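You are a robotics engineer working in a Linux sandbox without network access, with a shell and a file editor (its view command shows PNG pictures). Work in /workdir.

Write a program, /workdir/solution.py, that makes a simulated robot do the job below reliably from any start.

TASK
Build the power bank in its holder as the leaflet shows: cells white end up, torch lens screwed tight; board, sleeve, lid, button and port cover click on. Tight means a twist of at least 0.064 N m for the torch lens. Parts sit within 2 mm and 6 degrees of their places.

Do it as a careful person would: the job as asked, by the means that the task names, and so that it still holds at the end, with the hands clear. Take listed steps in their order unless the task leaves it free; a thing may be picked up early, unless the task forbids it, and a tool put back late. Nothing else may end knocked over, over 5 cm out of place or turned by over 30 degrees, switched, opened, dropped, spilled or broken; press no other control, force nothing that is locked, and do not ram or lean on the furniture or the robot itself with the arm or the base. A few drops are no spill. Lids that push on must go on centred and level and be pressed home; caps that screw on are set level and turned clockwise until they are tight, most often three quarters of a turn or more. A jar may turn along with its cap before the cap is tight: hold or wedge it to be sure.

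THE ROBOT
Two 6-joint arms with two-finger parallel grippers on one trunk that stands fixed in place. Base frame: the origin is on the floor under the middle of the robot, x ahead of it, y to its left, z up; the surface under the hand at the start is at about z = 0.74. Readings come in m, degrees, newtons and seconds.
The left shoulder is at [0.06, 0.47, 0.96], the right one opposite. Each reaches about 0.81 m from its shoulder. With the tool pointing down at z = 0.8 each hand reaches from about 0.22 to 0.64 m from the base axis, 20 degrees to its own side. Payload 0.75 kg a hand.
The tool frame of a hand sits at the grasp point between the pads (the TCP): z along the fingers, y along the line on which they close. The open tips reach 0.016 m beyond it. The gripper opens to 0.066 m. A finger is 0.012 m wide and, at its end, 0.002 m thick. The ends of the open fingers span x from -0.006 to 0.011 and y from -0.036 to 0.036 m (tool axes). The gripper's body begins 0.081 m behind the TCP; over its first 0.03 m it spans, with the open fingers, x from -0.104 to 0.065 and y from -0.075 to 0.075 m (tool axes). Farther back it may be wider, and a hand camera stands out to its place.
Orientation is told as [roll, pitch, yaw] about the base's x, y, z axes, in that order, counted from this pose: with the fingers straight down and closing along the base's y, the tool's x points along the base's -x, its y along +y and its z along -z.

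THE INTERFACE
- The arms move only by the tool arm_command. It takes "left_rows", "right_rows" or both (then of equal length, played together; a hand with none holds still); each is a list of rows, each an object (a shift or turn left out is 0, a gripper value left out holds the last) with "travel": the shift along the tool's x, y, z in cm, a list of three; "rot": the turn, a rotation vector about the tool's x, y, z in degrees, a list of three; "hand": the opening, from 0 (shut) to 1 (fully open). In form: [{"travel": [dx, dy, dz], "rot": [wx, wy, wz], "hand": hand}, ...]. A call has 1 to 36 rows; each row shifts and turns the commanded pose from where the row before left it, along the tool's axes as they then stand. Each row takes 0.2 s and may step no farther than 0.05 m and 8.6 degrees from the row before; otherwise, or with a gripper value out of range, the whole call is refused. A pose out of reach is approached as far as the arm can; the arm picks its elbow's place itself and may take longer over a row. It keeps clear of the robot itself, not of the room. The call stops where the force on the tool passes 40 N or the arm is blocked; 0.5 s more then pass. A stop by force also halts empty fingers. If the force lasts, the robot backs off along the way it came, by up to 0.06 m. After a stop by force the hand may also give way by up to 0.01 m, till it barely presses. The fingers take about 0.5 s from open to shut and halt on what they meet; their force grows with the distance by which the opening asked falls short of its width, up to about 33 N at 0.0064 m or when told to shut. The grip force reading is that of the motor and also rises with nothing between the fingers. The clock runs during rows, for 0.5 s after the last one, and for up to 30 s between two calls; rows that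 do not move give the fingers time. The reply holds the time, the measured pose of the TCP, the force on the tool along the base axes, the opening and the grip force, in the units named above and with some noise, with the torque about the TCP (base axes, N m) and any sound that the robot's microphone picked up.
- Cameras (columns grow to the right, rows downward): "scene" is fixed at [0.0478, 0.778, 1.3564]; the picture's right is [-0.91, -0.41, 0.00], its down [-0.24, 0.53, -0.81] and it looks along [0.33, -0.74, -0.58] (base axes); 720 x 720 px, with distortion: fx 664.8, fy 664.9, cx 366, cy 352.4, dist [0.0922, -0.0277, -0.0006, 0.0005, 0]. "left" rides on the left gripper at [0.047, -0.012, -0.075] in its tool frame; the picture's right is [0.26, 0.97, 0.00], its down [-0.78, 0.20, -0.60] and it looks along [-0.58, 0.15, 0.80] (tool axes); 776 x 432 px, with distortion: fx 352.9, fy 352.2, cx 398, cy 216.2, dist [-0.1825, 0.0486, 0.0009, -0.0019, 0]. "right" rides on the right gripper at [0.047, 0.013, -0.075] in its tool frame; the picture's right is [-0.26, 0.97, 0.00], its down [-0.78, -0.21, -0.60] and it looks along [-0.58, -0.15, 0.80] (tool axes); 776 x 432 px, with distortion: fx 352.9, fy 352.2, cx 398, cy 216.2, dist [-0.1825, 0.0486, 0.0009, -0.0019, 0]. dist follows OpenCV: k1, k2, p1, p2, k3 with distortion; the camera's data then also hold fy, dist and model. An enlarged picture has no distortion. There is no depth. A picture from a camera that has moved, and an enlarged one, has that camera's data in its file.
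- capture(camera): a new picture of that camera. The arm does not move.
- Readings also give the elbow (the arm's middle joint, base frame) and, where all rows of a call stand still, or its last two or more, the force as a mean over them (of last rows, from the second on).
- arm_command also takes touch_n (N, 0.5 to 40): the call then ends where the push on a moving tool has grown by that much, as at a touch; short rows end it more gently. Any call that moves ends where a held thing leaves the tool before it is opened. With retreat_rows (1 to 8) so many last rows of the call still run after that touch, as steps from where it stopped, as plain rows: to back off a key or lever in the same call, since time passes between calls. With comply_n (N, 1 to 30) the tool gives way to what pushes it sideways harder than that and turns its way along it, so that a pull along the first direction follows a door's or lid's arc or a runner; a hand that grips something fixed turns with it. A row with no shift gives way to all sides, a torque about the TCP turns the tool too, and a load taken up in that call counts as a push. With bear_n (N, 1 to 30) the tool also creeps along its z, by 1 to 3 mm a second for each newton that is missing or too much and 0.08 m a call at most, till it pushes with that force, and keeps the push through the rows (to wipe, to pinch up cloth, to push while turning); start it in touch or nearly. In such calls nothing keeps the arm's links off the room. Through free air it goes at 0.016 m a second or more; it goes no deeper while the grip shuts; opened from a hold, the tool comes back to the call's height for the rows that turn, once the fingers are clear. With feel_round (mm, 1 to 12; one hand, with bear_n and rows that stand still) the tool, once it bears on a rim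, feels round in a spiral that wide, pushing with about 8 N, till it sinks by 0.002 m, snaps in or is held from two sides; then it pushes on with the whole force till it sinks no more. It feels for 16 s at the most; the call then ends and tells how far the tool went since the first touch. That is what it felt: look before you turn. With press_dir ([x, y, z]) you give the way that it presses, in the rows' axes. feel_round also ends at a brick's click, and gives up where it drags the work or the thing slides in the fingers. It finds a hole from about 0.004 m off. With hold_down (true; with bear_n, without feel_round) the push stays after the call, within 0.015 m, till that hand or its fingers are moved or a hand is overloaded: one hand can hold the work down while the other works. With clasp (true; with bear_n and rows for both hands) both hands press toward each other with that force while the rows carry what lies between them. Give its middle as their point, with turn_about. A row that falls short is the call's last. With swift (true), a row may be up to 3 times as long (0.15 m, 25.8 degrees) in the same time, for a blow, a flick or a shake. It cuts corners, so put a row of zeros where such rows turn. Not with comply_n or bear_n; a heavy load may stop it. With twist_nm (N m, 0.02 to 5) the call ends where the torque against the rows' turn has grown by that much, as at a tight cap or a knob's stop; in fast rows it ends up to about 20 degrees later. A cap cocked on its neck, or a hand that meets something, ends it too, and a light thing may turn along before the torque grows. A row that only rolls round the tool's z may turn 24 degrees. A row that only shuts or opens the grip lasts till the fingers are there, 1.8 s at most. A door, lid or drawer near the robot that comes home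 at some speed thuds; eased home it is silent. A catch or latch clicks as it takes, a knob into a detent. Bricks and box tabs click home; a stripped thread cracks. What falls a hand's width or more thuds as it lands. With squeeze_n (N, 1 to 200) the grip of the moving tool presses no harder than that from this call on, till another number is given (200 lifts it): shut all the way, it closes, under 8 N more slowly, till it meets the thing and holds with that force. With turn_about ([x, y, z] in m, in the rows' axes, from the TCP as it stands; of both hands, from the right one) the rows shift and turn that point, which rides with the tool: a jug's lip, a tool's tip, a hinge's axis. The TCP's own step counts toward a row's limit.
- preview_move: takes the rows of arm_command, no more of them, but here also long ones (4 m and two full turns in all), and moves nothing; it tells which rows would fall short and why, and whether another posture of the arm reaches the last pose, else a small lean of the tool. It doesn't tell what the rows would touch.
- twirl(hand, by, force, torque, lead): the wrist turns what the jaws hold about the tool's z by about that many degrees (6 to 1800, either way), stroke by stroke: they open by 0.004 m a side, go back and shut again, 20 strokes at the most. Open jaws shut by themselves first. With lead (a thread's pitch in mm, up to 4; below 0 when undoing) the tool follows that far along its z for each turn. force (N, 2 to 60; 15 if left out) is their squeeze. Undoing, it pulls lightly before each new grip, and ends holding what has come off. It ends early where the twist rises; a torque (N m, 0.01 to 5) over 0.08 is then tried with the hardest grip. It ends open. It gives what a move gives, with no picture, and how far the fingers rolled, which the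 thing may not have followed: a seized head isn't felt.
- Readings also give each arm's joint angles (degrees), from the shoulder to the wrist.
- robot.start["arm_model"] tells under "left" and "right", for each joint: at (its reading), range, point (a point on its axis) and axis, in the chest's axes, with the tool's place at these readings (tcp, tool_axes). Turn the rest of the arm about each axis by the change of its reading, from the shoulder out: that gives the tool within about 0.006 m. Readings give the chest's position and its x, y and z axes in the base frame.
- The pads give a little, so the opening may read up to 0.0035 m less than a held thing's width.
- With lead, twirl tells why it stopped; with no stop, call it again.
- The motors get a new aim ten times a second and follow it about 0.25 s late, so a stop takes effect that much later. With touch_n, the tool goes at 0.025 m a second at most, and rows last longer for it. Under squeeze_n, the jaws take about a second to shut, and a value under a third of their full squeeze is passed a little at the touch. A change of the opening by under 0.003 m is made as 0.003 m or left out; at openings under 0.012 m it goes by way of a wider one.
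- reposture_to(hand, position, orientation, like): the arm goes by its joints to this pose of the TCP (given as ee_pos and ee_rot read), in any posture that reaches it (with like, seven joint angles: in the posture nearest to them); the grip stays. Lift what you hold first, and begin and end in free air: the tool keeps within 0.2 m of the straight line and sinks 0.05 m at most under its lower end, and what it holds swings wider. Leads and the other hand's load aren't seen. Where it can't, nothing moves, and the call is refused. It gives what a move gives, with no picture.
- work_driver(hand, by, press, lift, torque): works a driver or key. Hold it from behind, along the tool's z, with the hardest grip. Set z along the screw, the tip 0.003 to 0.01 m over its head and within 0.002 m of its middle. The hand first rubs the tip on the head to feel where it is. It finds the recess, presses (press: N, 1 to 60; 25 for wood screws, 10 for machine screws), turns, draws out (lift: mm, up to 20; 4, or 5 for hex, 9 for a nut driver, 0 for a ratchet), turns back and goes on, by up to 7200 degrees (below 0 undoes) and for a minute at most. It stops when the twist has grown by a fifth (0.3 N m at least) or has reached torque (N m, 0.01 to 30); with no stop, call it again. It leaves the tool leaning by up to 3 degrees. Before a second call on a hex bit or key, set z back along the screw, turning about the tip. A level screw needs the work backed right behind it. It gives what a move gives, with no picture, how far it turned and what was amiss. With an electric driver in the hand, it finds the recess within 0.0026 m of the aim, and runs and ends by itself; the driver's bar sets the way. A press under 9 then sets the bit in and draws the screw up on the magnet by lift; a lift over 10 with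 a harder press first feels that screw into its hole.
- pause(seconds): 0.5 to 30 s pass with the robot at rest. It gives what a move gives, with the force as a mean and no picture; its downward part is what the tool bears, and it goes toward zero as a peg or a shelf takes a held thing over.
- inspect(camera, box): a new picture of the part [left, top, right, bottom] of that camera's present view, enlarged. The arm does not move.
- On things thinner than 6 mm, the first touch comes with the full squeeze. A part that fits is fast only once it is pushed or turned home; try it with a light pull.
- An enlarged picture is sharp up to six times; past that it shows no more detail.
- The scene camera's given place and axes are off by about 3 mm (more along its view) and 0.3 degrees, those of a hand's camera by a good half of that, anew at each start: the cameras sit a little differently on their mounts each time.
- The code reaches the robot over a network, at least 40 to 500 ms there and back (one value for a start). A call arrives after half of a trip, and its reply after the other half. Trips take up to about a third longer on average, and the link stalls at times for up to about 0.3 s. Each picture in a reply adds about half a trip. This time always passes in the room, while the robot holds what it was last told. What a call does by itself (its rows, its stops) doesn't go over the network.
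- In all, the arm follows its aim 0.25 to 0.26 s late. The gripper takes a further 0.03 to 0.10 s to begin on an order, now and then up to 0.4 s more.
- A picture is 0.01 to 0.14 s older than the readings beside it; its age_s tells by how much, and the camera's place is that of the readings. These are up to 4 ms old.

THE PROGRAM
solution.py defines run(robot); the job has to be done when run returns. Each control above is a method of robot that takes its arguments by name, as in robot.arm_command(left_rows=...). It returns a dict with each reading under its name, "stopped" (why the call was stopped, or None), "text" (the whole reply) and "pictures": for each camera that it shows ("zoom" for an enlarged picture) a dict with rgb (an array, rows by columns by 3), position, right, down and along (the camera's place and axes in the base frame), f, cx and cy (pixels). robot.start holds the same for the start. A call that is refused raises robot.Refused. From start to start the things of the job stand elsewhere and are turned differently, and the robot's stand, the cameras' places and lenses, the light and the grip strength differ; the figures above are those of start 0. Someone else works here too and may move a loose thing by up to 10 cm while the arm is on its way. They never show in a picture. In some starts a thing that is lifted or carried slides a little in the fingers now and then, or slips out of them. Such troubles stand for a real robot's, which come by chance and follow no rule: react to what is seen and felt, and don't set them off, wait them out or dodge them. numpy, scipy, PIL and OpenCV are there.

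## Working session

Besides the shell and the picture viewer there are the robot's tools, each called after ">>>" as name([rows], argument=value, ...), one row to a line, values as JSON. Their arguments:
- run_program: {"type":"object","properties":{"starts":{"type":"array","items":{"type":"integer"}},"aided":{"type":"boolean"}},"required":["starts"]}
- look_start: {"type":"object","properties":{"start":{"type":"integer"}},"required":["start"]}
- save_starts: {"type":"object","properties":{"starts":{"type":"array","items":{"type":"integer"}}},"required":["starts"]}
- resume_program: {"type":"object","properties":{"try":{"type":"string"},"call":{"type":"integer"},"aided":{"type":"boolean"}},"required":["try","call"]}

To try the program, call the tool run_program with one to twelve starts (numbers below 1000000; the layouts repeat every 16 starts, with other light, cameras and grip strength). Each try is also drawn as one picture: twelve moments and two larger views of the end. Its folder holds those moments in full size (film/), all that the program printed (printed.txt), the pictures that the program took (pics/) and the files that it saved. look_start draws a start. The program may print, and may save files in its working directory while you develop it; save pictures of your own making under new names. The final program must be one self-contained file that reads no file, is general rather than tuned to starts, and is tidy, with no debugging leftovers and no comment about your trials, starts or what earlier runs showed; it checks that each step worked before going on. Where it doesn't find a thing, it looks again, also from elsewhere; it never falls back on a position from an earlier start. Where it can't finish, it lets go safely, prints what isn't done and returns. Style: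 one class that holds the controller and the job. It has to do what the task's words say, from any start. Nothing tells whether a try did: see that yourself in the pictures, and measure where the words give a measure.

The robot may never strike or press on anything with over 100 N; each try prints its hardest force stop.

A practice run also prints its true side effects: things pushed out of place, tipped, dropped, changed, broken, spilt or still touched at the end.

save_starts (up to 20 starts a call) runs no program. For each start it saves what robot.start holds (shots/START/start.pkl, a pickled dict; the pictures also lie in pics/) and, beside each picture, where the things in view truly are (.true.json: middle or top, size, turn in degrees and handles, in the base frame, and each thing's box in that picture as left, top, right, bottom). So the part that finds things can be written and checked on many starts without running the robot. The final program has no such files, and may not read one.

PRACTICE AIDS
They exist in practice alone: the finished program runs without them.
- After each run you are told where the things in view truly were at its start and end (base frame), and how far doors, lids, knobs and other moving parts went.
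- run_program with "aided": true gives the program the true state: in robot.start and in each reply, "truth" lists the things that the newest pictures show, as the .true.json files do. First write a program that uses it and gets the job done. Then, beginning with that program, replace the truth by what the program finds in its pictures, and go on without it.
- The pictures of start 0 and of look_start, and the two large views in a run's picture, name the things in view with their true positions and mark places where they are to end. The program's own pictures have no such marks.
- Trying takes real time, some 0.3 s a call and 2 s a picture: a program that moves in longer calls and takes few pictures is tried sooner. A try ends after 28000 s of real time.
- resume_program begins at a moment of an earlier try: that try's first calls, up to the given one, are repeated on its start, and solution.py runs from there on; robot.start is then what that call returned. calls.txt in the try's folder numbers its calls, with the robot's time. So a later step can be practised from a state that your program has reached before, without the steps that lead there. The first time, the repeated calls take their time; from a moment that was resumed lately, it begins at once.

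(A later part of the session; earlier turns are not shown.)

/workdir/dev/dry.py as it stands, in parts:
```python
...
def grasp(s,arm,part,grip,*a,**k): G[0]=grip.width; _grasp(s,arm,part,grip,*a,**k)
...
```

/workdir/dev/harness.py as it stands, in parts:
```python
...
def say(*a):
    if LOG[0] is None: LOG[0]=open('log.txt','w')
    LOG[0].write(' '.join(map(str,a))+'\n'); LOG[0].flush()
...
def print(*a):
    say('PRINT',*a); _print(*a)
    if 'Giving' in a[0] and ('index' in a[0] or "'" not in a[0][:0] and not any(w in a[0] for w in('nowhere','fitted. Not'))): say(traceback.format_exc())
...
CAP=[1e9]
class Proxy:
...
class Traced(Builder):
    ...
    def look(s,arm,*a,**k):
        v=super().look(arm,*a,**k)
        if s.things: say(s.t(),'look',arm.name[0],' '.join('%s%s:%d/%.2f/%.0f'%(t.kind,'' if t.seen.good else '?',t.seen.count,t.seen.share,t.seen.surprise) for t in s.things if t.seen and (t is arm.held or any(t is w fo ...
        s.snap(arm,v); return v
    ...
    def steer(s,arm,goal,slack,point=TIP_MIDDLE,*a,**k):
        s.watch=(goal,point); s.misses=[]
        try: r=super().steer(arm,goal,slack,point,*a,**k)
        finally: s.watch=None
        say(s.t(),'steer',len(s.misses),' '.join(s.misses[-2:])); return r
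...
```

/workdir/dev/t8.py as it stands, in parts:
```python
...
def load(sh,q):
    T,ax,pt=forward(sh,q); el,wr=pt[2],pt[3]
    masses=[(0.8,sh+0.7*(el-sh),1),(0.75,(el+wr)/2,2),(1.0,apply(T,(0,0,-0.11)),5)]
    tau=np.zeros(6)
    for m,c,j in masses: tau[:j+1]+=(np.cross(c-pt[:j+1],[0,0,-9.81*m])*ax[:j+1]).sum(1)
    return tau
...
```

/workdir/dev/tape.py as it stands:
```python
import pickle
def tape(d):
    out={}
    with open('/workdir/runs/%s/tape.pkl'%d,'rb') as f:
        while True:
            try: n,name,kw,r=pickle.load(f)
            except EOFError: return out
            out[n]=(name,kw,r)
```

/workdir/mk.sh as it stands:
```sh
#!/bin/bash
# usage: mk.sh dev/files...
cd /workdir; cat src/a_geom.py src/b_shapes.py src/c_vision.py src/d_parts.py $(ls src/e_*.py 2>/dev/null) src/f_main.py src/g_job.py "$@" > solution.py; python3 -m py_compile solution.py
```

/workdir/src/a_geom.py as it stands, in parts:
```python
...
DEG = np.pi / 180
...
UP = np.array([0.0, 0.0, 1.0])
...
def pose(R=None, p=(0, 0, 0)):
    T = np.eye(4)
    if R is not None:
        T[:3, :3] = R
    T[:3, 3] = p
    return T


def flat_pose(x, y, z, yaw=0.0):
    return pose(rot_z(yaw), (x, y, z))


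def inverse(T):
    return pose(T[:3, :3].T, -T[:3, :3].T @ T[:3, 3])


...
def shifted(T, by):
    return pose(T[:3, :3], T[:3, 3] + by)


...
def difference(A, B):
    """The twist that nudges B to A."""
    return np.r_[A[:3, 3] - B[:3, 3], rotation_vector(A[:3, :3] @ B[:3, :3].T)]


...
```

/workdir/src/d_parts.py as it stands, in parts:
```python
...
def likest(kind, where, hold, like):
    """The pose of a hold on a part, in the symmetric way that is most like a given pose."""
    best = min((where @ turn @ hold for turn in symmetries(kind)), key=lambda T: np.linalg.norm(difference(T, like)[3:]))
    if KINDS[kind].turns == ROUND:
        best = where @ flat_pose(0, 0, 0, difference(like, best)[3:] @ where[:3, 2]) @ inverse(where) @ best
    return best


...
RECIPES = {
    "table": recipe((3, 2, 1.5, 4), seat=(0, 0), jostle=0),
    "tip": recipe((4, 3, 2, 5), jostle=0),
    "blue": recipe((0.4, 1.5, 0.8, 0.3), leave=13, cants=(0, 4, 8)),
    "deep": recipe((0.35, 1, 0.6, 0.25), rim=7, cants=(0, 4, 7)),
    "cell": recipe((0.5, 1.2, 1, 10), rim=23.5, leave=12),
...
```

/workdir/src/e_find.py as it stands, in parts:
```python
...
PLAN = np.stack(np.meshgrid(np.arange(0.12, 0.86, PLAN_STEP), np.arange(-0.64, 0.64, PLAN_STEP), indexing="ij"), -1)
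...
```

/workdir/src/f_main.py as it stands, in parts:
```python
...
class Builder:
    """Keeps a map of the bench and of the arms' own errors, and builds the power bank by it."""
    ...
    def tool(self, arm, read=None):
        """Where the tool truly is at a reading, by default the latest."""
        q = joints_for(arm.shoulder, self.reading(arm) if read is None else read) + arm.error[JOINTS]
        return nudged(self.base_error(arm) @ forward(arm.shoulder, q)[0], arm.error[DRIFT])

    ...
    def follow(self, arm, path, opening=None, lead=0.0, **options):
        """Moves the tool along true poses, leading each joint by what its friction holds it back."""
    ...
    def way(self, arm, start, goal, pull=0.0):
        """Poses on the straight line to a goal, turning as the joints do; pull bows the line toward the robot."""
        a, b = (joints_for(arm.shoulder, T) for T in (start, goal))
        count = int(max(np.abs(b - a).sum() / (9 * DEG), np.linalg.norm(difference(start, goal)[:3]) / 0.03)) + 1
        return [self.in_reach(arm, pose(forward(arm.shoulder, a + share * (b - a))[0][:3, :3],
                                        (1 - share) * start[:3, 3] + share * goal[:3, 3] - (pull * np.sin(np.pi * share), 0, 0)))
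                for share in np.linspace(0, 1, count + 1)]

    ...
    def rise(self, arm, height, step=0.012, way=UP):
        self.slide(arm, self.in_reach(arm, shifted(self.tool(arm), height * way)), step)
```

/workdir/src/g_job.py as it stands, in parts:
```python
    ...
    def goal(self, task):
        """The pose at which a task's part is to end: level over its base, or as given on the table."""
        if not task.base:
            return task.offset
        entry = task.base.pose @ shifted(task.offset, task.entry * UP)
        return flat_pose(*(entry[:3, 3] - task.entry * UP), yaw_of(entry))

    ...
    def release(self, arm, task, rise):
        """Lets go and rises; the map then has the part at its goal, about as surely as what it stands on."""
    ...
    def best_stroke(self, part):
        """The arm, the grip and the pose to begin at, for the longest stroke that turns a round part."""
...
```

View /workdir/runs/039_start151/film.png

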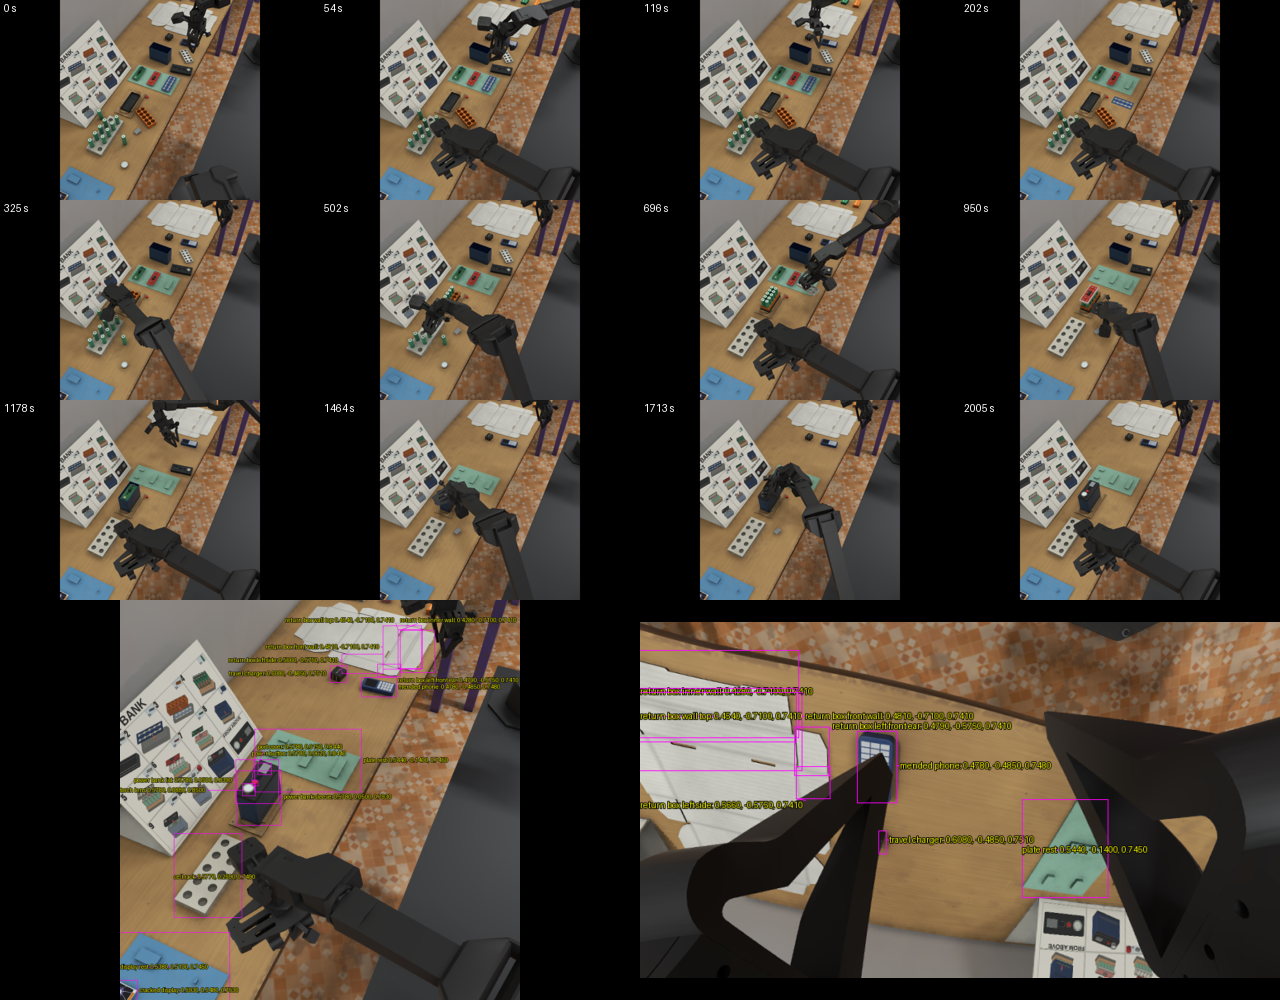

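```bash
cd /workdir; for d in runs/039_start*; do echo ${d: -3} $(grep stroke $d/log.txt | tr -d '[],' | awk '{printf "%s%s(%s) ",$4,($5=="True"?"!":""),$8}'); done; python3 - <<'E'
import sys; sys.path.insert(0,'/workdir/dev')
from tape import tape
t=tape('039_start159')
for n in sorted(t):
    name,kw,r=t[n]
    if 'twist_nm' in kw: print(n,r['left_width'],r['left_gripper_force'],r['left_torque'],r['left_ft_force'],[l for l in r['text'].split('\n') if 'stopped' in l or 'heard' in l])
E
```

```text
148 120(0.09) 120(0.06) 120(0.08) 120(0.07) 120(0.05) 120(0.14) 11!(0.05) 17!(-0.04)
149 120(0.0) 120(0.0) 120(0.0) 119(0.01) 120(0.01) 119(0.11) 120(0.0) 7!(-0.03) 4!(-0.02)
150 119(0.06) 120(0.02) 120(0.07) 120(0.0) 120(-0.01) 119(0.02) 119(0.08) 119(0.14) 24!(-0.04) 119(0.15) 119(0.08) 19!(0.0) 21!(-0.01)
151 45(-0.01) 45(0.04) 45(0.03) 45(0.01) 45(0.03) 45(0.01) 45(0.02) 45(-0.01) 45(0.01) 45(0.03) 45(-0.01) 45(0.0) 45(0.04) 45(0.03) 45(0.0) 45(0.06) 41!(-0.09) 16!(-0.04)
152 120(0.04) 120(0.08) 120(0.02) 120(0.02) 120(0.07) 120(0.1) 15!(-0.07) 120(0.06) 2!(0.02) 20!(0.04)
153 120(-0.02) 120(0.02) 120(0.03) 120(0.03) 120(0.01) 117!(-0.01) 2!(-0.02)
154 120(0.05) 120(0.03) 120(0.05) 120(0.04) 120(0.06) 120(0.1) 12!(-0.04) 13!(-0.03)
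155 120(0.02) 120(0.0) 120(0.03) 120(-0.01) 120(0.04) 120(0.07) 24!(0.05) 120(0.14) 20!(0.03) 20!(0.0)
156 120(0.01) 120(0.03) 120(0.06) 120(0.03) 119(0.04) 117!(-0.02) 77!(0.0) 3!(-0.01)
157 120(0.06) 120(0.06) 120(0.06) 120(0.06) 120(0.02) 110!(-0.05) 24!(-0.02)
158 120(0.02) 120(0.04) 120(0.02) 120(0.04) 120(0.03) 120(0.04) 18!(-0.02) 21!(0.0)
159 120(0.07) 120(0.06) 120(-0.02) 120(0.04) 120(0.06) 119(0.16) 2!(0.02) 119(0.11) 29!(-0.02) 31!(0.0) 119(0.15) 119(0.12) 28!(0.05) 4!(-0.02)
638 0.0263 8.1 [0.0, -0.11, 0.07] [-4.8, 3.6, 0.6] []
645 0.0263 9.0 [-0.07, -0.14, 0.06] [-4.2, 2.7, 0.2] []
653 0.0263 9.4 [0.08, 0.12, -0.02] [0.3, -0.9, 8.1] []
660 0.0263 9.2 [0.02, -0.08, 0.04] [-6.1, 4.0, 1.3] []
667 0.0263 9.8 [-0.01, -0.13, 0.06] [-4.4, 3.1, 0.0] []
674 0.0265 9.9 [-0.01, -0.05, 0.16] [-5.8, 4.0, 0.4] []
682 0.027 6.4 [-0.08, -0.03, 0.0] [-2.9, 4.1, -1.9] ['stopped in row 3 (left hand): the torque grew by the amount asked; the commanded pose is now the measured one']
692 0.0265 6.3 [0.03, -0.07, 0.11] [-2.4, 1.4, 1.4] []
701 0.0268 5.9 [-0.1, -0.07, -0.02] [-4.1, 3.2, -2.6] ['stopped in row 8 (left hand): the torque grew by the amount asked; the commanded pose is now the measured one']
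710 0.0268 6.5 [-0.07, -0.07, -0.02] [-2.5, 2.4, -3.0] ['stopped in row 8 (left hand): the torque grew by the amount asked; the commanded pose is now the measured one']
719 0.0265 6.2 [-0.02, -0.08, 0.15] [-5.4, 3.2, 0.5] []
726 0.0265 6.5 [0.01, -0.07, 0.12] [-1.5, 0.2, 1.5] []
736 0.0265 9.6 [-0.05, -0.07, 0.01] [-3.3, 2.3, -3.4] ['stopped in row 8 (left hand): the torque grew by the amount asked; the commanded pose is now the measured one']
744 0.027 10.4 [-0.06, -0.07, -0.05] [-2.0, 2.4, -3.5] ['stopped in row 3 (left hand): the torque grew by the amount asked; the commanded pose is now the measured one']
```

```bash
cd /workdir; grep -l -i "crack" runs/*/log.txt runs/*/printed.txt runs/*/calls.txt 2>/dev/null | head; ls dev | tr '\n' ' '; echo; ls old; grep -h "SCREW_SQUEEZE =\|^TWIST" runs/*/solution.py | sort | uniq -c; grep -l "twirl" runs/*/solution.py dev/*.py | head -20; cat runs/*/log.txt | grep -o "heard: [a-z, ]*" | tr ',' '\n' | sed 's/heard://; s/ //g' | sort | uniq -c
```

```text
ba.py bot.py cap.py core.py dims.py drop.py drop2.py drop3.py dry.py e2.py e3.py e4.py e5.py e6.py e7.py e8.py e9.py ed.py f1.py g.sh h1.py harness.py k1.py k10.py k11.py k12.py k13.py k14.py k15.py k16.py k17.py k18.py k19.py k2.py k20.py k21.py k22.py k23.py k24.py k25.py k26.py k27.py k28.py k29.py k3.py k30.py k31.py k32.py k33.py k34.py k35.py k4.py k5.py k6.py k7.py k8.py k9.py kin.py l1.py l2.py l3.py late.py lg.sh lib.py mont.py offline.py ortho.py p1.py p2.py p3.py p4.py p5.py p6.py p7.py plot.py probe.py q1.py q2.py r1.py r10.py r2.py r3.py r4.py r5.py r6.py r7.py r8.py r9.py rect.py replay.py rp s1.py seed1.py shapes2.py shapes_dev.py show.py t1.py t2.py t3.py t4.py t5.py t6.py t7.py t8.py tape.py v v1.py v10.py v11.py v12.py v13.py v2.py v3.py v4.py v5.py v6.py v7.py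 v8.py v9.py x1.py x2.py x3.py x4.py y1.py z1.py 
c_vision_multi.py
src_0025
src_0040
src_0210
src_0240
src_0345
src_1520
src_1650
src_1830
src_2020
src_2150
src_2210
src_2215
src_2320
    135 SCREW_SQUEEZE = 8
    135 TWIST = 0.09
runs/020_start16/solution.py
runs/020_start18/solution.py
runs/020_start19/solution.py
runs/020_start24/solution.py
runs/020_start29/solution.py
runs/020_start30/solution.py
runs/021_start16/solution.py
runs/021_start18/solution.py
runs/021_start19/solution.py
runs/021_start24/solution.py
runs/021_start29/solution.py
runs/021_start30/solution.py
runs/022_start18/solution.py
runs/022_start19/solution.py
runs/023_start18/solution.py
runs/024_start18/solution.py
runs/025_start18/solution.py
runs/025_start19/solution.py
runs/026_start16/solution.py
runs/026_start18/solution.py
      6 pop
    362 snap
     78 thud
```

```bash
cd /workdir; for d in runs/0[0-2]*_start*; do if grep -q "stroke" $d/log.txt 2>/dev/null; then echo ${d:5} $(grep -h "^TWIST\|^SCREW_SQ" $d/solution.py | tr -d ' \n') $(grep stroke $d/log.txt | tr -d '[],' | awk '{printf "%s%s(%s) ",$4,($5=="True"?"!":""),$8}'); fi; done | cut -c1-260
```

```text
021_start18 rolled:('stopped:)
028_start48 TWIST=0.09SCREW_SQUEEZE=8 119(0.06) 120(0.02) 120(0.04) 119(0.04) 119(0.04) 111!(0.0) 23!(0.01)
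028_start50 TWIST=0.09SCREW_SQUEEZE=8 120(0.02) 120(0.01) 120(0.07) 120(0.07) 120(0.02) 120(0.1) 119(0.11) 120(0.04) 26!(0.04) 4!(-0.01)
028_start54 TWIST=0.09SCREW_SQUEEZE=8 120(0.03) 120(0.02) 120(0.0) 120(0.06) 120(-0.04) 120(0.05) 13!(0.01) 17!(-0.02)
```

```bash
cd /workdir; for d in runs/02[0-7]_start*; do if grep -qi "twirl\|rolled\|TURN\|twist" $d/log.txt 2>/dev/null; then echo == ${d:5}; grep -i "twirl\|rolled\|TURN\|twist" $d/log.txt | cut -c1-220 | head -8; fi; done | head -120; cat dev/late.py | head -60; cat dev/l1.py | head -30
```

```text
== 021_start18
   ! 644 ['fingers rolled: 691.0', 'strokes: 7', 'stopped: the twist at the wrist rose to the torque asked for']
== 026_start16
    if carry.part.kind!='cell' or s.turn%2: return _enter(s,carry,rim)
== 026_start18
    return self.follow(arm, between(self.tool(arm), goal, step, 5 * DEG), **options)
    return self.send(arm, aims + aims[-1:], opening, **options)
    r=super().send(arm,*a,**k); s.trace(arm); return r
== 026_start29
    return self.steer(arm, self.above(carry, height), slack, arm.held.in_hand[:3, 3], tries)
    s.watch=(goal,point); s.misses=[]; n=s.robot.n; r=super().steer(arm,goal,slack,point,*a,**k); s.watch=None; say(s.t(),'steer',' '.join(s.misses)); return r
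    r=super().send(arm,*a,**k); s.trace(arm); return r
== 027_start32
    stopped = bool(path) and self.follow(arm, path, twist_nm=TWIST, squeeze_n=SCREW_SQUEEZE)
    return self.send(arm, aims + aims[-1:], opening, **options)
    r=super().send(arm,*a,**k); s.trace(arm); return r
== 027_start33
    return self.follow(arm, between(self.tool(arm), goal, step, 5 * DEG), **options)
    return self.send(arm, aims + aims[-1:], opening, **options)
    r=super().send(arm,*a,**k); s.trace(arm); return r
== 027_start35
    stopped = bool(path) and self.follow(arm, path, twist_nm=TWIST, squeeze_n=SCREW_SQUEEZE)
    return self.send(arm, aims + aims[-1:], opening, **options)
    r=super().send(arm,*a,**k); s.trace(arm); return r
== 027_start36
    stopped = bool(path) and self.follow(arm, path, twist_nm=TWIST, squeeze_n=SCREW_SQUEEZE)
    return self.send(arm, aims + aims[-1:], opening, **options)
    r=super().send(arm,*a,**k); s.trace(arm); return r
== 027_start37
    return self.send(arm, [arm.aim] * 3, opening, **options)
    r=super().send(arm,*a,**k); s.trace(arm); return r
== 027_start38
    stopped = bool(path) and self.follow(arm, path, twist_nm=TWIST, squeeze_n=SCREW_SQUEEZE)
    return self.send(arm, aims + aims[-1:], opening, **options)
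    r=super().send(arm,*a,**k); s.trace(arm); return r
== 027_start40
    stopped = bool(path) and self.follow(arm, path, twist_nm=TWIST, squeeze_n=SCREW_SQUEEZE)
    return self.send(arm, aims + aims[-1:], opening, **options)
    r=super().send(arm,*a,**k); s.trace(arm); return r
    return self.follow(arm, self.route(arm, goal), opening)
    return self.send(arm, aims + aims[-1:], opening, **options)
    r=super().send(arm,*a,**k); s.trace(arm); return r
STEPS=[s for s in STEPS if s[0] in('sleeve','lid','lens','cover','button')]
CAP[0]=760
import sys,glob; sys.path.insert(0,'/workdir/dev')
from core import *
for d in sorted(glob.glob('/workdir/runs/03[25]_start*')):
    rows=[]
    with open(d+'/views.pkl','rb') as f:
        while True:
            try: n,name,P,w,m,th=pickle.load(f)
            except EOFError: break
            k={a:(b,c,e) for a,b,c,e in th}
            if 'lid' in k and 'deep' not in k and not k['lid'][2]:
                D=inverse(k['holder'][0])@k['lid'][0]
                if np.hypot(*D[:2,3])<0.01 and abs(D[2,3]-0.088)<0.004: rows.append(np.r_[D[:3,3]*1000-(0,0,88),yaw_of(D)/DEG,n])
    if rows:
        r=np.array(rows); print(d[-12:],len(r),'first',r[0,:4].round(1),'med',np.median(r[:,:4],0).round(1),'min',r[:,:3].min(0).round(1),'max',r[:,:3].max(0).round(1))
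```

```bash
cd /workdir; f=$(ls shots/*/pics/*left*.true.json | head -1); python3 - "$f" <<'E'
import json,sys
j=json.load(open(sys.argv[1]))
print(type(j)); L=j if isinstance(j,list) else j.get('things',j)
for x in L:
    if 'lens' in str(x) or 'lid' in str(x): print(x)
print(L[0])
E
grep -h "PLAN sleeve\|PLAN lid" runs/039_start*/log.txt | cut -c1-110 | awk '{print $4,$11,$12}' | tr '\n' ';'; for d in runs/039_start*; do echo ${d: -3} $(grep -c "PLAN sleeve\|PLAN lid" $d/log.txt) $(grep "attach cell" $d/log.txt | tail -1 | awk '{print $7}') $(grep "attach lens" $d/log.txt | awk '{print $7}'); done
```

```text
<class 'dict'>
{'name': 'blue contact plate', 'centre': [0.34, -0.058, 0.752], 'size': [0.106, 0.043, 0.002], 'yaw': -89.0, 'tilt': 0, 'foot_top_z': [0.751, 0.753], 'box': [122, -20, 239, 48]}
sleeve right direct;sleeve right direct;sleeve left direct;sleeve left direct;lid right direct;lid right direct;sleeve right relay;sleeve left direct;sleeve left direct;lid right relay;lid left direct;lid left direct;sleeve right relay;sleeve left direct;sleeve left direct;lid right direct;lid right direct;sleeve right relay;sleeve left direct;sleeve left direct;lid right relay;lid right relay;lid right relay;lid left direct;lid left direct;sleeve right direct;sleeve right direct;lid right direct;lid right direct;sleeve right direct;sleeve right direct;lid right relay;lid left direct;lid left direct;sleeve right relay;sleeve left direct;sleeve left direct;lid right relay;lid left direct;lid left direct;sleeve right relay;sleeve left direct;sleeve left direct;lid right relay;lid left direct;lid left direct;sleeve right relay;sleeve left direct;sleeve left direct;lid right direct;lid right direct;lid right direct;sleeve right relay;sleeve left direct;sleeve left direct;lid right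 relay;lid left direct;lid left direct;sleeve right direct;sleeve right direct;lid right direct;lid right direct;sleeve right direct;sleeve right direct;lid right direct;lid right direct;148 6 28.0 28.0 8.0 7.4 7.9 8.5 8.1 8.2 7.4 5.4
149 6 31.4 31.7 4.5 9.3 8.9 9.3 8.4 9.5 8.5 6.7 8.9
150 5 33.3 32.5 4.8 9.8 9.3 9.1 9.1 9.4 9.1 6.3 6.6 7.2 9.4 9.0 8.8
151 8 32.8 33.1 9.5 5.7 9.2 5.7 9.1 5.8 9.2 5.7 9.0 9.5 9.4 5.9 9.9 8.9 9.3 5.6 10.2 9.0
152 4 31.2 30.4 7.0 9.3 8.6 9.2 9.1 8.9 9.1 5.2 6.0 6.4
153 5 32.1 32.0 8.9 9.1 9.2 8.6 9.7 9.7 8.8
154 6 31.0 31.3 4.4 9.0 5.8 5.5 7.8 8.9 9.1 5.4
155 6 29.8 30.5 5.0 8.1 5.5 8.9 6.4 4.7 5.5 7.1 5.6 5.0
156 6 32.6 33.5 9.1 9.3 9.4 10.2 9.7 9.8 9.8 9.3
157 6 32.6 33.2 4.2 8.5 9.1 9.4 9.8 9.2 9.3
158 4 32.8 32.9 5.9 5.3 9.7 9.5 9.4 9.0 9.6 5.5
159 4 33.6 32.9 8.7 9.1 8.9 9.6 9.5 8.9 9.3 8.9 5.1 6.9 5.5 7.3 9.3 8.9
```

```bash
cd /workdir; cat > dev/lensx.py <<'E'
STEPS=[s for s in STEPS if s[0] in('sleeve','lid','lens')]
RECIPES['sleeve'].over=None; RECIPES['sleeve'].top=RECIPES['sleeve'].entry
CAP[0]=1000
_screw=Builder.screw; _keep=Proxy.keep
def keep(s,name,kw,r):
    _keep(s,name,kw,r)
    if name=='capture' and WATCH:
        tr=r.get('truth') or []
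        if isinstance(tr,dict): tr=tr.get('things') or [x for v in tr.values() if isinstance(v,list) for x in v]
        say('   TRUTH',[(x['name'][-4:],x['centre'],x['yaw'],x.get('tilt')) for x in tr if isinstance(x,dict) and x.get('name') in('torch lens','power bank lid')])
Proxy.keep=keep; WATCH=[]
def screw(s,part,task):
    WATCH.append(1)
    r=_screw(s,part,task); say('SCREWED',r)
    arm,grip,start=s.best_stroke(part)
    hold=inverse(flat_pose(*part.pose[:3,3]))@start
    def above(h): return flat_pose(*(s.goal(task)[:3,3]+h*UP))@hold
    for sq in (0,8,8,11,11,14,14,18,18,24,24,200,200):
        s.follow(arm,s.way(arm,s.tool(arm),above(0.02)),grip.opening); s.look(arm)
        if sq: s.grasp(arm,part,grip,above(0),squeeze_n=sq)
        else: s.steer(arm,above(0),(1.7,1,1.3,1.8))
        start,axis=s.tool(arm),s.goal(task)[:3,3]
        centred=likest(part.kind,flat_pose(*axis[:2],part.pose[2,3]),inverse(part.in_hand),start) if sq else start
        out=[]
        for a0 in (0,15,30,45):
            s.follow(arm,[shifted(pose(None,axis)@flat_pose(0,0,0,-a*DEG)@pose(None,-axis)@centred,-0.002*UP*bool(sq)) for a in (a0+5,a0+10,a0+15)])
            R=s.tool(arm); tq=np.array(s.reply[arm.name+'_torque']); F=np.array(s.reply[arm.name+'_ft_force'])
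            out.append('%.0f:%.3f/%.1f'%(-difference(R,start)[5]/DEG,(tq+np.cross(R[:3,3]-axis,F))[2],s.reply[arm.name+'_gripper_force']))
        say('XP',sq,'lean %.0f'%(grip.lean/DEG),' '.join(out))
        if sq: s.release(arm,task,0.02)
        else: s.rise(arm,0.02)
    s.look(arm)
    return r
Builder.screw=screw
E
./mk.sh dev/harness.py dev/lensx.py; timeout 300 python3 dev/dry.py 8 | tail -3; grep "XP\|SCREWED\|Error\|PRINT" /tmp/dry/log.txt | head -20
```

```text
right err [0.0 0.0 0.0 0.0 0.0 0.0] [0.0 0.0 0.0 0.0 0.0 0.0] [0.0 0.0 0.0 0.0 0.0 0.0] [0.0 0.0 0.0 0.0 0.0 0.0]
288 447s END cpu 6

SCREWED True
XP 0 lean 40 15:-0.013/0.0 30:-0.012/0.0 45:-0.011/0.0 60:-0.011/0.0
XP 8 lean 40 15:-0.013/0.0 30:-0.012/0.0 45:-0.011/0.0 60:-0.011/0.0
XP 8 lean 40 15:-0.013/0.0 30:-0.012/0.0 45:-0.011/0.0 60:-0.011/0.0
XP 11 lean 40 15:-0.013/0.0 30:-0.012/0.0 45:-0.011/0.0 60:-0.011/0.0
XP 11 lean 40 15:-0.013/0.0 30:-0.012/0.0 45:-0.011/0.0 60:-0.011/0.0
XP 14 lean 40 15:-0.013/0.0 30:-0.012/0.0 45:-0.011/0.0 60:-0.011/0.0
XP 14 lean 40 15:-0.013/0.0 30:-0.012/0.0 45:-0.011/0.0 60:-0.011/0.0
XP 18 lean 40 15:-0.013/0.0 30:-0.012/0.0 45:-0.011/0.0 60:-0.011/0.0
XP 18 lean 40 15:-0.013/0.0 30:-0.012/0.0 45:-0.011/0.0 60:-0.011/0.0
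XP 24 lean 40 15:-0.013/0.0 30:-0.012/0.0 45:-0.011/0.0 60:-0.011/0.0
XP 24 lean 40 15:-0.013/0.0 30:-0.012/0.0 45:-0.011/0.0 60:-0.011/0.0
XP 200 lean 40 15:-0.013/0.0 30:-0.012/0.0 45:-0.011/0.0 60:-0.011/0.0
XP 200 lean 40 15:-0.013/0.0 30:-0.012/0.0 45:-0.011/0.0 60:-0.011/0.0
PRINT The power bank is built.
PRINT 3/0.0 30:-0.012/0.0 45:-0.011/0.0 60:-0.011/0.0
XP 200 lean 40 15:-0.013/0.0 30:-0.012/0.0 45:-0.011/0.0 60:-0.011/0.0
XP 200 lean 40 15:-0.013/0.0 30:-0.012/0.0 45:-0.011/0.0 60:-0.011/0.0
PRINT The power bank is built.
```

>>> run_program(starts=[148,152,158,159], aided=true)

```text
start 148: the program ran to its end; ended at 666 s after 341 calls; force stops 0; side effects: none; picture: runs/040_start148/film.png
truly, at the start (base frame, m): blue contact plate middle [0.377, -0.16, 0.752], turned -89.0 degrees; deep cell frame middle [0.424, -0.013, 0.752], turned 133.0 degrees; round cell middle [0.579, 0.263, 0.776], turned -91.0 degrees; round cell middle [0.579, 0.227, 0.776], turned -91.0 degrees; round cell middle [0.578, 0.191, 0.776], turned -91.0 degrees; round cell middle [0.578, 0.155, 0.776], turned -91.0 degrees; round cell middle [0.599, 0.055, 0.772], turned -38.0 degrees; round cell middle [0.393, 0.201, 0.772], turned -138.0 degrees; round cell middle [0.363, 0.247, 0.772], turned -24.0 degrees; round cell middle [0.54, 0.191, 0.776], turned -91.0 degrees; round cell middle [0.54, 0.155, 0.776], turned -91.0 degrees; round cell middle [0.469, 0.124, 0.772], turned 18.0 degrees; shallow cell frame middle [0.408, -0.366, 0.746], turned 68.0 degrees; red contact plate middle [0.465, -0.159, 0.756], turned -89.0 degrees; charger board middle [0.711, -0.322, 0.747], turned 72.0 degrees; power bank sleeve middle [0.574, -0.345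, 0.781], turned -95.0 degrees
truly, at the end (base frame, m): blue contact plate middle [0.377, -0.16, 0.752], turned -89.0 degrees; deep cell frame middle [0.424, -0.013, 0.752], turned 133.0 degrees; round cell middle [0.579, 0.263, 0.776], turned -91.0 degrees; round cell middle [0.579, 0.227, 0.776], turned -91.0 degrees; round cell middle [0.578, 0.191, 0.776], turned -91.0 degrees; round cell middle [0.578, 0.155, 0.776], turned -91.0 degrees; round cell middle [0.599, 0.055, 0.772], turned -38.0 degrees; round cell middle [0.393, 0.201, 0.772], turned -138.0 degrees; round cell middle [0.363, 0.247, 0.772], turned -24.0 degrees; round cell middle [0.54, 0.191, 0.776], turned -91.0 degrees; round cell middle [0.54, 0.155, 0.776], turned -91.0 degrees; round cell middle [0.469, 0.124, 0.772], turned 18.0 degrees; shallow cell frame middle [0.408, -0.366, 0.746], turned 68.0 degrees; red contact plate middle [0.465, -0.159, 0.756], turned -89.0 degrees; charger board middle [0.711, -0.322, 0.747], turned 72.0 degrees; power bank sleeve middle [0.528, 0.0, 0.793], turned -90.0 degrees
The power bank is built.

start 152: the program ran to its end; ended at 1001 s after 453 calls; force stops 0; side effects: none; picture: runs/040_start152/film.png
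truly, at the start (base frame, m): blue contact plate middle [0.34, -0.206, 0.752], turned -90.0 degrees; deep cell frame middle [0.386, -0.053, 0.752], turned -120.0 degrees; round cell middle [0.572, 0.223, 0.772], turned -5.0 degrees; round cell middle [0.471, 0.164, 0.776], turned -89.0 degrees; round cell middle [0.472, 0.128, 0.776], turned -89.0 degrees; round cell middle [0.472, 0.092, 0.776], turned -89.0 degrees; round cell middle [0.547, 0.092, 0.772], turned 13.0 degrees; round cell middle [0.304, 0.239, 0.772], turned 127.0 degrees; round cell middle [0.404, 0.164, 0.772], turned -21.0 degrees; round cell middle [0.434, 0.127, 0.776], turned -89.0 degrees; round cell middle [0.434, 0.091, 0.776], turned -89.0 degrees; round cell middle [0.435, 0.055, 0.776], turned -89.0 degrees; shallow cell frame middle [0.329, -0.371, 0.746], turned 61.0 degrees; red contact plate middle [0.428, -0.207, 0.756], turned -90.0 degrees; charger board middle [0.516, -0.207, 0.754], turned -90.0 degrees; power bank sleeve middle [0.619, -0.44, 0.781], turned 61.0 degrees
truly, at the end (base frame, m): blue contact plate middle [0.34, -0.206, 0.752], turned -90.0 degrees; deep cell frame middle [0.386, -0.053, 0.752], turned -120.0 degrees; round cell middle [0.572, 0.223, 0.772], turned -5.0 degrees; round cell middle [0.471, 0.164, 0.776], turned -89.0 degrees; round cell middle [0.472, 0.128, 0.776], turned -89.0 degrees; round cell middle [0.472, 0.092, 0.776], turned -89.0 degrees; round cell middle [0.547, 0.092, 0.772], turned 13.0 degrees; round cell middle [0.304, 0.239, 0.772], turned 127.0 degrees; round cell middle [0.404, 0.164, 0.772], turned -21.0 degrees; round cell middle [0.434, 0.127, 0.776], turned -89.0 degrees; round cell middle [0.434, 0.091, 0.776],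 turned -89.0 degrees; round cell middle [0.435, 0.055, 0.776], turned -89.0 degrees; shallow cell frame middle [0.329, -0.371, 0.746], turned 61.0 degrees; red contact plate middle [0.428, -0.207, 0.756], turned -90.0 degrees; charger board middle [0.516, -0.207, 0.754], turned -90.0 degrees; power bank sleeve middle [0.557, -0.008, 0.783], turned 90.0 degrees
Trying again: the fingers don't get round the sleeve.
Trying again: the lens slipped in the fingers.
Trying again: the lens slipped in the fingers.
Trying again: the lens slipped in the fingers.
FAILED at 453 990s

start 158: the program ran to its end; ended at 838 s after 473 calls; force stops 0; side effects: none; picture: runs/040_start158/film.png
truly, at the start (base frame, m): blue contact plate middle [0.28, -0.102, 0.752], turned -91.0 degrees; deep cell frame middle [0.285, 0.243, 0.752], turned -163.0 degrees; round cell middle [0.457, 0.327, 0.776], turned -90.0 degrees; round cell middle [0.457, 0.291, 0.776], turned -90.0 degrees; round cell middle [0.457, 0.255, 0.776], turned -90.0 degrees; round cell middle [0.512, 0.205, 0.772], turned 58.0 degrees; round cell middle [0.498, 0.003, 0.772], turned -147.0 degrees; round cell middle [0.328, 0.357, 0.772], turned 7.0 degrees; round cell middle [0.373, 0.242, 0.772], turned -110.0 degrees; round cell middle [0.419, 0.255, 0.776], turned -90.0 degrees; round cell middle [0.419, 0.219, 0.776], turned -90.0 degrees; round cell middle [0.291, 0.104, 0.772], turned 172.0 degrees; shallow cell frame middle [0.301, -0.257, 0.746], turned 158.0 degrees; red contact plate middle [0.368, -0.104, 0.756], turned -91.0 degrees; charger board middle [0.456, -0.106, 0.754], turned -91.0 degrees; power bank sleeve middle [0.571, -0.291, 0.781], turned -78.0 degrees
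truly, at the end (base frame, m): blue contact plate middle [0.28, -0.102, 0.752], turned -91.0 degrees; deep cell frame middle [0.285, 0.243, 0.752], turned -163.0 degrees; round cell middle [0.457, 0.327, 0.776], turned -90.0 degrees; round cell middle [0.457, 0.291, 0.776], turned -90.0 degrees; round cell middle [0.457, 0.255, 0.776], turned -90.0 degrees; round cell middle [0.512, 0.205, 0.772], turned 58.0 degrees; round cell middle [0.498, 0.003, 0.772], turned -147.0 degrees; round cell middle [0.328, 0.357, 0.772], turned 7.0 degrees; round cell middle [0.373, 0.242, 0.772], turned -110.0 degrees; round cell middle [0.419, 0.255, 0.776], turned -90.0 degrees; round cell middle [0.419, 0.219, 0.776], turned -90.0 degrees; round cell middle [0.291, 0.104, 0.772], turned 172.0 degrees; shallow cell frame middle [0.301, -0.257, 0.746], turned 158.0 degrees; red contact plate middle [0.368, -0.104, 0.756], turned -91.0 degrees; power bank sleeve middle [0.428, 0.05, 0.793], turned -91.0 degrees; power bank lid middle [0.428, 0.05, 0.839], turned -91.0 degrees
Trying again: the lens slipped in the fingers.
The power bank is built.

start 159: the program ran to its end; ended at 756 s after 370 calls; force stops 0; side effects: none; picture: runs/040_start159/film.png
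truly, at the start (base frame, m): blue contact plate middle [0.399, -0.13, 0.752], turned -91.0 degrees; deep cell frame middle [0.422, 0.188, 0.752], turned 167.0 degrees; round cell middle [0.461, 0.324, 0.772], turned 37.0 degrees; round cell middle [0.557, 0.291, 0.776], turned -90.0 degrees; round cell middle [0.557, 0.255, 0.776], turned -90.0 degrees; round cell middle [0.557, 0.219, 0.776], turned -90.0 degrees; round cell middle [0.602, 0.141, 0.772], turned 113.0 degrees; round cell middle [0.622, 0.375, 0.772], turned 106.0 degrees; round cell middle [0.519, 0.291, 0.776], turned -90.0 degrees; round cell middle [0.519, 0.255, 0.776], turned -90.0 degrees; round cell middle [0.519, 0.219, 0.776], turned -90.0 degrees; round cell middle [0.41, 0.045, 0.772], turned 83.0 degrees; shallow cell frame middle [0.362, -0.275, 0.746], turned -90.0 degrees; red contact plate middle [0.487, -0.131, 0.756], turned -91.0 degrees; charger board middle [0.683, -0.339, 0.747], turned 77.0 degrees; power bank sleeve middle [0.568, -0.309, 0.781], turned -81.0 degrees
truly, at the end (base frame, m): blue contact plate middle [0.399, -0.13, 0.752], turned -91.0 degrees; deep cell frame middle [0.422, 0.188, 0.752], turned 167.0 degrees; round cell middle [0.461, 0.324, 0.772], turned 37.0 degrees; round cell middle [0.557, 0.291, 0.776], turned -90.0 degrees; round cell middle [0.557, 0.255, 0.776], turned -90.0 degrees; round cell middle [0.557, 0.219, 0.776], turned -90.0 degrees; round cell middle [0.602, 0.141, 0.772], turned 113.0 degrees; round cell middle [0.622, 0.375, 0.772], turned 106.0 degrees; round cell middle [0.519, 0.291, 0.776], turned -90.0 degrees; round cell middle [0.519, 0.255, 0.776], turned -90.0 degrees; round cell middle [0.519, 0.219, 0.776], turned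 -90.0 degrees; shallow cell frame middle [0.362, -0.275, 0.746], turned -90.0 degrees; red contact plate middle [0.487, -0.131, 0.756], turned -91.0 degrees; charger board middle [0.683, -0.339, 0.747], turned 77.0 degrees; power bank sleeve middle [0.528, 0.05, 0.793], turned -90.0 degrees; power bank lid middle [0.528, 0.05, 0.839], turned -90.0 degrees
The power bank is built.
```

```bash
cd /workdir; for s in 148 159 158; do echo == $s; grep -E "XP|TRUTH \[\(|stroke|SCREWED|heard|PRINT" runs/040_start$s/log.txt | cut -c1-170 | sed "s/'lens', //; s/' lid', //; s/   TRUTH//" | tail -62; done
```

```text
== 148
   ! 79 ['heard: snap']
   ! 107 ['heard: snap']
149 269s stroke 120 False [0.01, -0.1, 0.07]
156 292s stroke 120 False [-0.05, -0.12, 0.08]
163 315s stroke 120 False [-0.08, -0.08, 0.09]
171 337s stroke 120 False [-0.03, 0.0, 0.08]
179 360s stroke 120 False [-0.09, -0.07, 0.06]
186 382s stroke 120 False [-0.06, -0.05, 0.19]
195 400s stroke 3 True [0.11, 0.0, 0.05]
203 410s stroke 11 True [0.11, 0.04, 0.04]
SCREWED True
XP 0 lean -40 15:0.095/0.0 30:0.082/0.1 45:0.032/0.0 60:-0.028/0.1
XP 8 lean -40 14:0.181/6.2 30:0.092/6.1 45:0.119/9.2 60:-0.008/7.6
XP 8 lean -40 14:0.163/5.9 30:0.088/5.9 45:0.100/6.4 60:0.037/6.1
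XP 11 lean -40 14:0.185/9.9 30:0.171/10.5 45:0.132/10.8 60:0.033/10.6
XP 11 lean -40 14:0.234/9.7 30:0.168/10.8 45:0.156/10.5 60:0.017/9.8
XP 14 lean -40 14:0.294/13.0 29:0.176/13.1 44:0.230/12.6 60:0.019/13.2
XP 14 lean -40 14:0.228/12.1 30:0.125/12.7 44:0.147/12.0 60:0.001/12.6
XP 18 lean -40 14:0.359/15.8 30:0.133/16.2 44:0.251/16.4 60:0.049/16.1
XP 18 lean -40 14:0.329/16.0 30:0.167/16.2 44:0.182/15.9 60:0.018/16.4
XP 24 lean -40 14:0.372/21.5 29:0.212/21.9 44:0.280/22.1 60:0.056/22.0
XP 24 lean -40 13:0.370/21.5 29:0.154/22.1 44:0.261/22.0 60:0.096/22.2
XP 200 lean -40 13:0.431/27.1 29:0.229/27.8 44:0.374/28.2 60:0.116/28.4
XP 200 lean -40 13:0.424/28.1 29:0.193/28.2 44:0.382/28.3 60:0.138/28.3
PRINT The power bank is built.
== 159
   ! 84 ['heard: snap']
   ! 133 ['heard: snap']
167 331s stroke 120 False [0.03, -0.04, 0.03]
174 350s stroke 120 False [-0.02, -0.15, 0.06]
181 371s stroke 120 False [0.07, -0.02, 0.04]
188 392s stroke 120 False [0.0, -0.13, 0.04]
196 414s stroke 120 False [0.0, -0.18, 0.06]
205 441s stroke 120 False [-0.02, -0.14, 0.08]
213 458s stroke 15 True [0.12, -0.02, 0.02]
221 471s stroke 13 True [0.01, 0.06, 0.0]
SCREWED True
XP 0 lean -16 15:0.056/0.3 30:0.026/0.0 45:0.016/0.0 60:0.042/0.1
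XP 8 lean -16 14:0.151/8.3 30:0.062/6.0 44:0.082/5.7 59:0.081/8.6
XP 8 lean -16 14:0.057/9.0 30:0.108/7.7 44:0.107/6.5 60:0.060/8.5
XP 11 lean -16 14:0.080/8.5 30:0.091/10.7 44:0.118/8.5 59:0.051/12.3
XP 11 lean -16 14:0.177/8.5 30:0.049/10.9 44:0.208/8.6 60:-0.008/10.7
XP 14 lean -16 14:0.207/13.0 29:0.118/14.4 44:0.149/12.2 60:0.081/13.9
XP 14 lean -16 14:0.161/11.9 29:0.162/15.0 44:0.168/12.7 59:0.082/13.9
XP 18 lean -16 14:0.140/15.9 29:0.120/18.4 44:0.201/16.1 59:0.121/17.9
XP 18 lean -16 14:0.201/16.4 29:0.129/18.0 44:0.209/16.5 59:0.140/18.0
XP 24 lean -16 13:0.221/17.8 29:0.190/19.8 43:0.249/17.5 59:0.120/19.6
XP 24 lean -16 13:0.222/18.0 29:0.140/20.1 44:0.189/17.8 59:0.141/20.5
XP 200 lean -16 13:0.338/33.5 28:0.257/32.9 43:0.298/32.5 59:0.240/33.1
XP 200 lean -16 13:0.287/32.8 28:0.271/32.9 43:0.279/32.8 58:0.271/32.7
PRINT The power bank is built.
== 158
170 317s stroke 120 False [0.03, 0.12, 0.02]
 [([0.428, 0.05, 0.839], -90.0, 0)]
177 336s stroke 120 False [0.03, 0.09, 0.03]
 [([0.428, 0.05, 0.839], -90.0, 0)]
184 355s stroke 119 False [0.12, 0.13, 0.07]
 [([0.428, 0.05, 0.839], -91.0, 0)]
192 370s stroke 9 True [0.03, 0.01, -0.03]
 [([0.428, 0.05, 0.839], -90.0, 0)]
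204 387s stroke 11 True [-0.08, 0.04, -0.01]
SCREWED True
 [([0.428, 0.05, 0.839], -90.0, 0)]
XP 0 lean 0 15:0.032/0.1 30:-0.041/0.2 45:0.041/0.1 60:0.020/0.0
 [([0.428, 0.05, 0.839], -90.0, 0)]
XP 8 lean 0 14:0.108/8.5 29:0.111/7.0 45:0.100/5.8 60:0.129/8.7
 [([0.428, 0.05, 0.839], -91.0, 0)]
XP 8 lean 0 14:0.147/9.1 29:0.091/6.9 44:0.065/5.7 59:0.072/8.9
 [([0.428, 0.05, 0.839], -91.0, 0)]
XP 11 lean 0 14:0.120/9.8 29:0.116/10.8 44:0.108/8.8 59:0.151/10.7
 [([0.428, 0.05, 0.839], -91.0, 0)]
XP 11 lean 0 14:0.141/8.3 29:0.123/10.9 44:0.111/9.4 59:0.099/11.2
 [([0.428, 0.05, 0.839], -91.0, 0)]
XP 14 lean 0 14:0.145/12.4 29:0.183/14.9 44:0.170/12.5 59:0.110/14.7
 [([0.428, 0.05, 0.839], -91.0, 0)]
XP 14 lean 0 14:0.140/12.5 29:0.102/13.6 44:0.167/12.8 59:0.161/14.3
 [([0.428, 0.05, 0.839], -91.0, 0)]
XP 18 lean 0 14:0.150/15.9 29:0.156/17.6 44:0.189/14.8 59:0.189/17.4
 [([0.428, 0.05, 0.839], -91.0, 0)]
PRINT Trying again: the lens slipped in the fingers.
 [([0.428, 0.05, 0.839], -90.0, 0)]
 [([0.428, 0.05, 0.839], -90.0, 0)]
325 602s stroke 15 True [0.0, 0.04, 0.01]
 [([0.428, 0.05, 0.839], -90.0, 0)]
333 612s stroke 15 True [-0.01, 0.02, -0.05]
SCREWED True
 [([0.428, 0.05, 0.839], -91.0, 0)]
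XP 0 lean 0 15:0.008/0.1 30:0.015/0.1 45:-0.025/0.0 60:0.002/0.0
 [([0.428, 0.05, 0.839], -91.0, 0)]
XP 8 lean 0 14:0.122/9.2 29:0.148/7.3 44:0.091/6.4 59:0.099/7.9
 [([0.428, 0.05, 0.839], -91.0, 0)]
XP 8 lean 0 14:0.049/8.9 29:0.106/7.7 44:0.089/5.1 59:0.078/9.1
 [([0.428, 0.05, 0.839], -91.0, 0)]
XP 11 lean 0 14:0.115/8.7 29:0.099/11.3 44:0.150/9.4 59:0.120/11.7
 [([0.428, 0.05, 0.839], -91.0, 0)]
XP 11 lean 0 14:0.114/9.1 29:0.126/11.5 44:0.151/9.1 59:0.116/11.5
 [([0.428, 0.05, 0.839], -91.0, 0)]
XP 14 lean 0 14:0.089/12.3 29:0.147/14.8 44:0.160/12.4 59:0.148/14.2
 [([0.428, 0.05, 0.839], -91.0, 0)]
XP 14 lean 0 14:0.120/12.7 29:0.128/14.3 44:0.099/12.4 59:0.158/14.0
 [([0.428, 0.05, 0.839], -91.0, 0)]
XP 18 lean 0 14:0.156/16.5 29:0.144/18.4 43:0.203/16.4 59:0.123/18.4
 [([0.428, 0.05, 0.839], -91.0, 0)]
XP 18 lean 0 14:0.202/15.7 29:0.169/17.6 44:0.209/15.3 59:0.179/17.4
 [([0.428, 0.05, 0.839], -91.0, 0)]
XP 24 lean 0 14:0.186/17.9 29:0.196/19.7 44:0.181/17.5 59:0.179/19.9
 [([0.428, 0.05, 0.839], -91.0, 0)]
XP 24 lean 0 13:0.167/18.1 29:0.174/19.8 43:0.195/18.0 59:0.190/19.8
 [([0.428, 0.05, 0.839], -91.0, 0)]
XP 200 lean 0 13:0.256/32.8 28:0.334/32.9 43:0.229/33.3 58:0.319/33.5
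 [([0.428, 0.05, 0.839], -91.0, 0)]
XP 200 lean 0 13:0.281/32.6 28:0.356/32.9 43:0.261/33.1 58:0.336/33.1
 [([0.428, 0.05, 0.839], -91.0, 0)]
PRINT The power bank is built.
```

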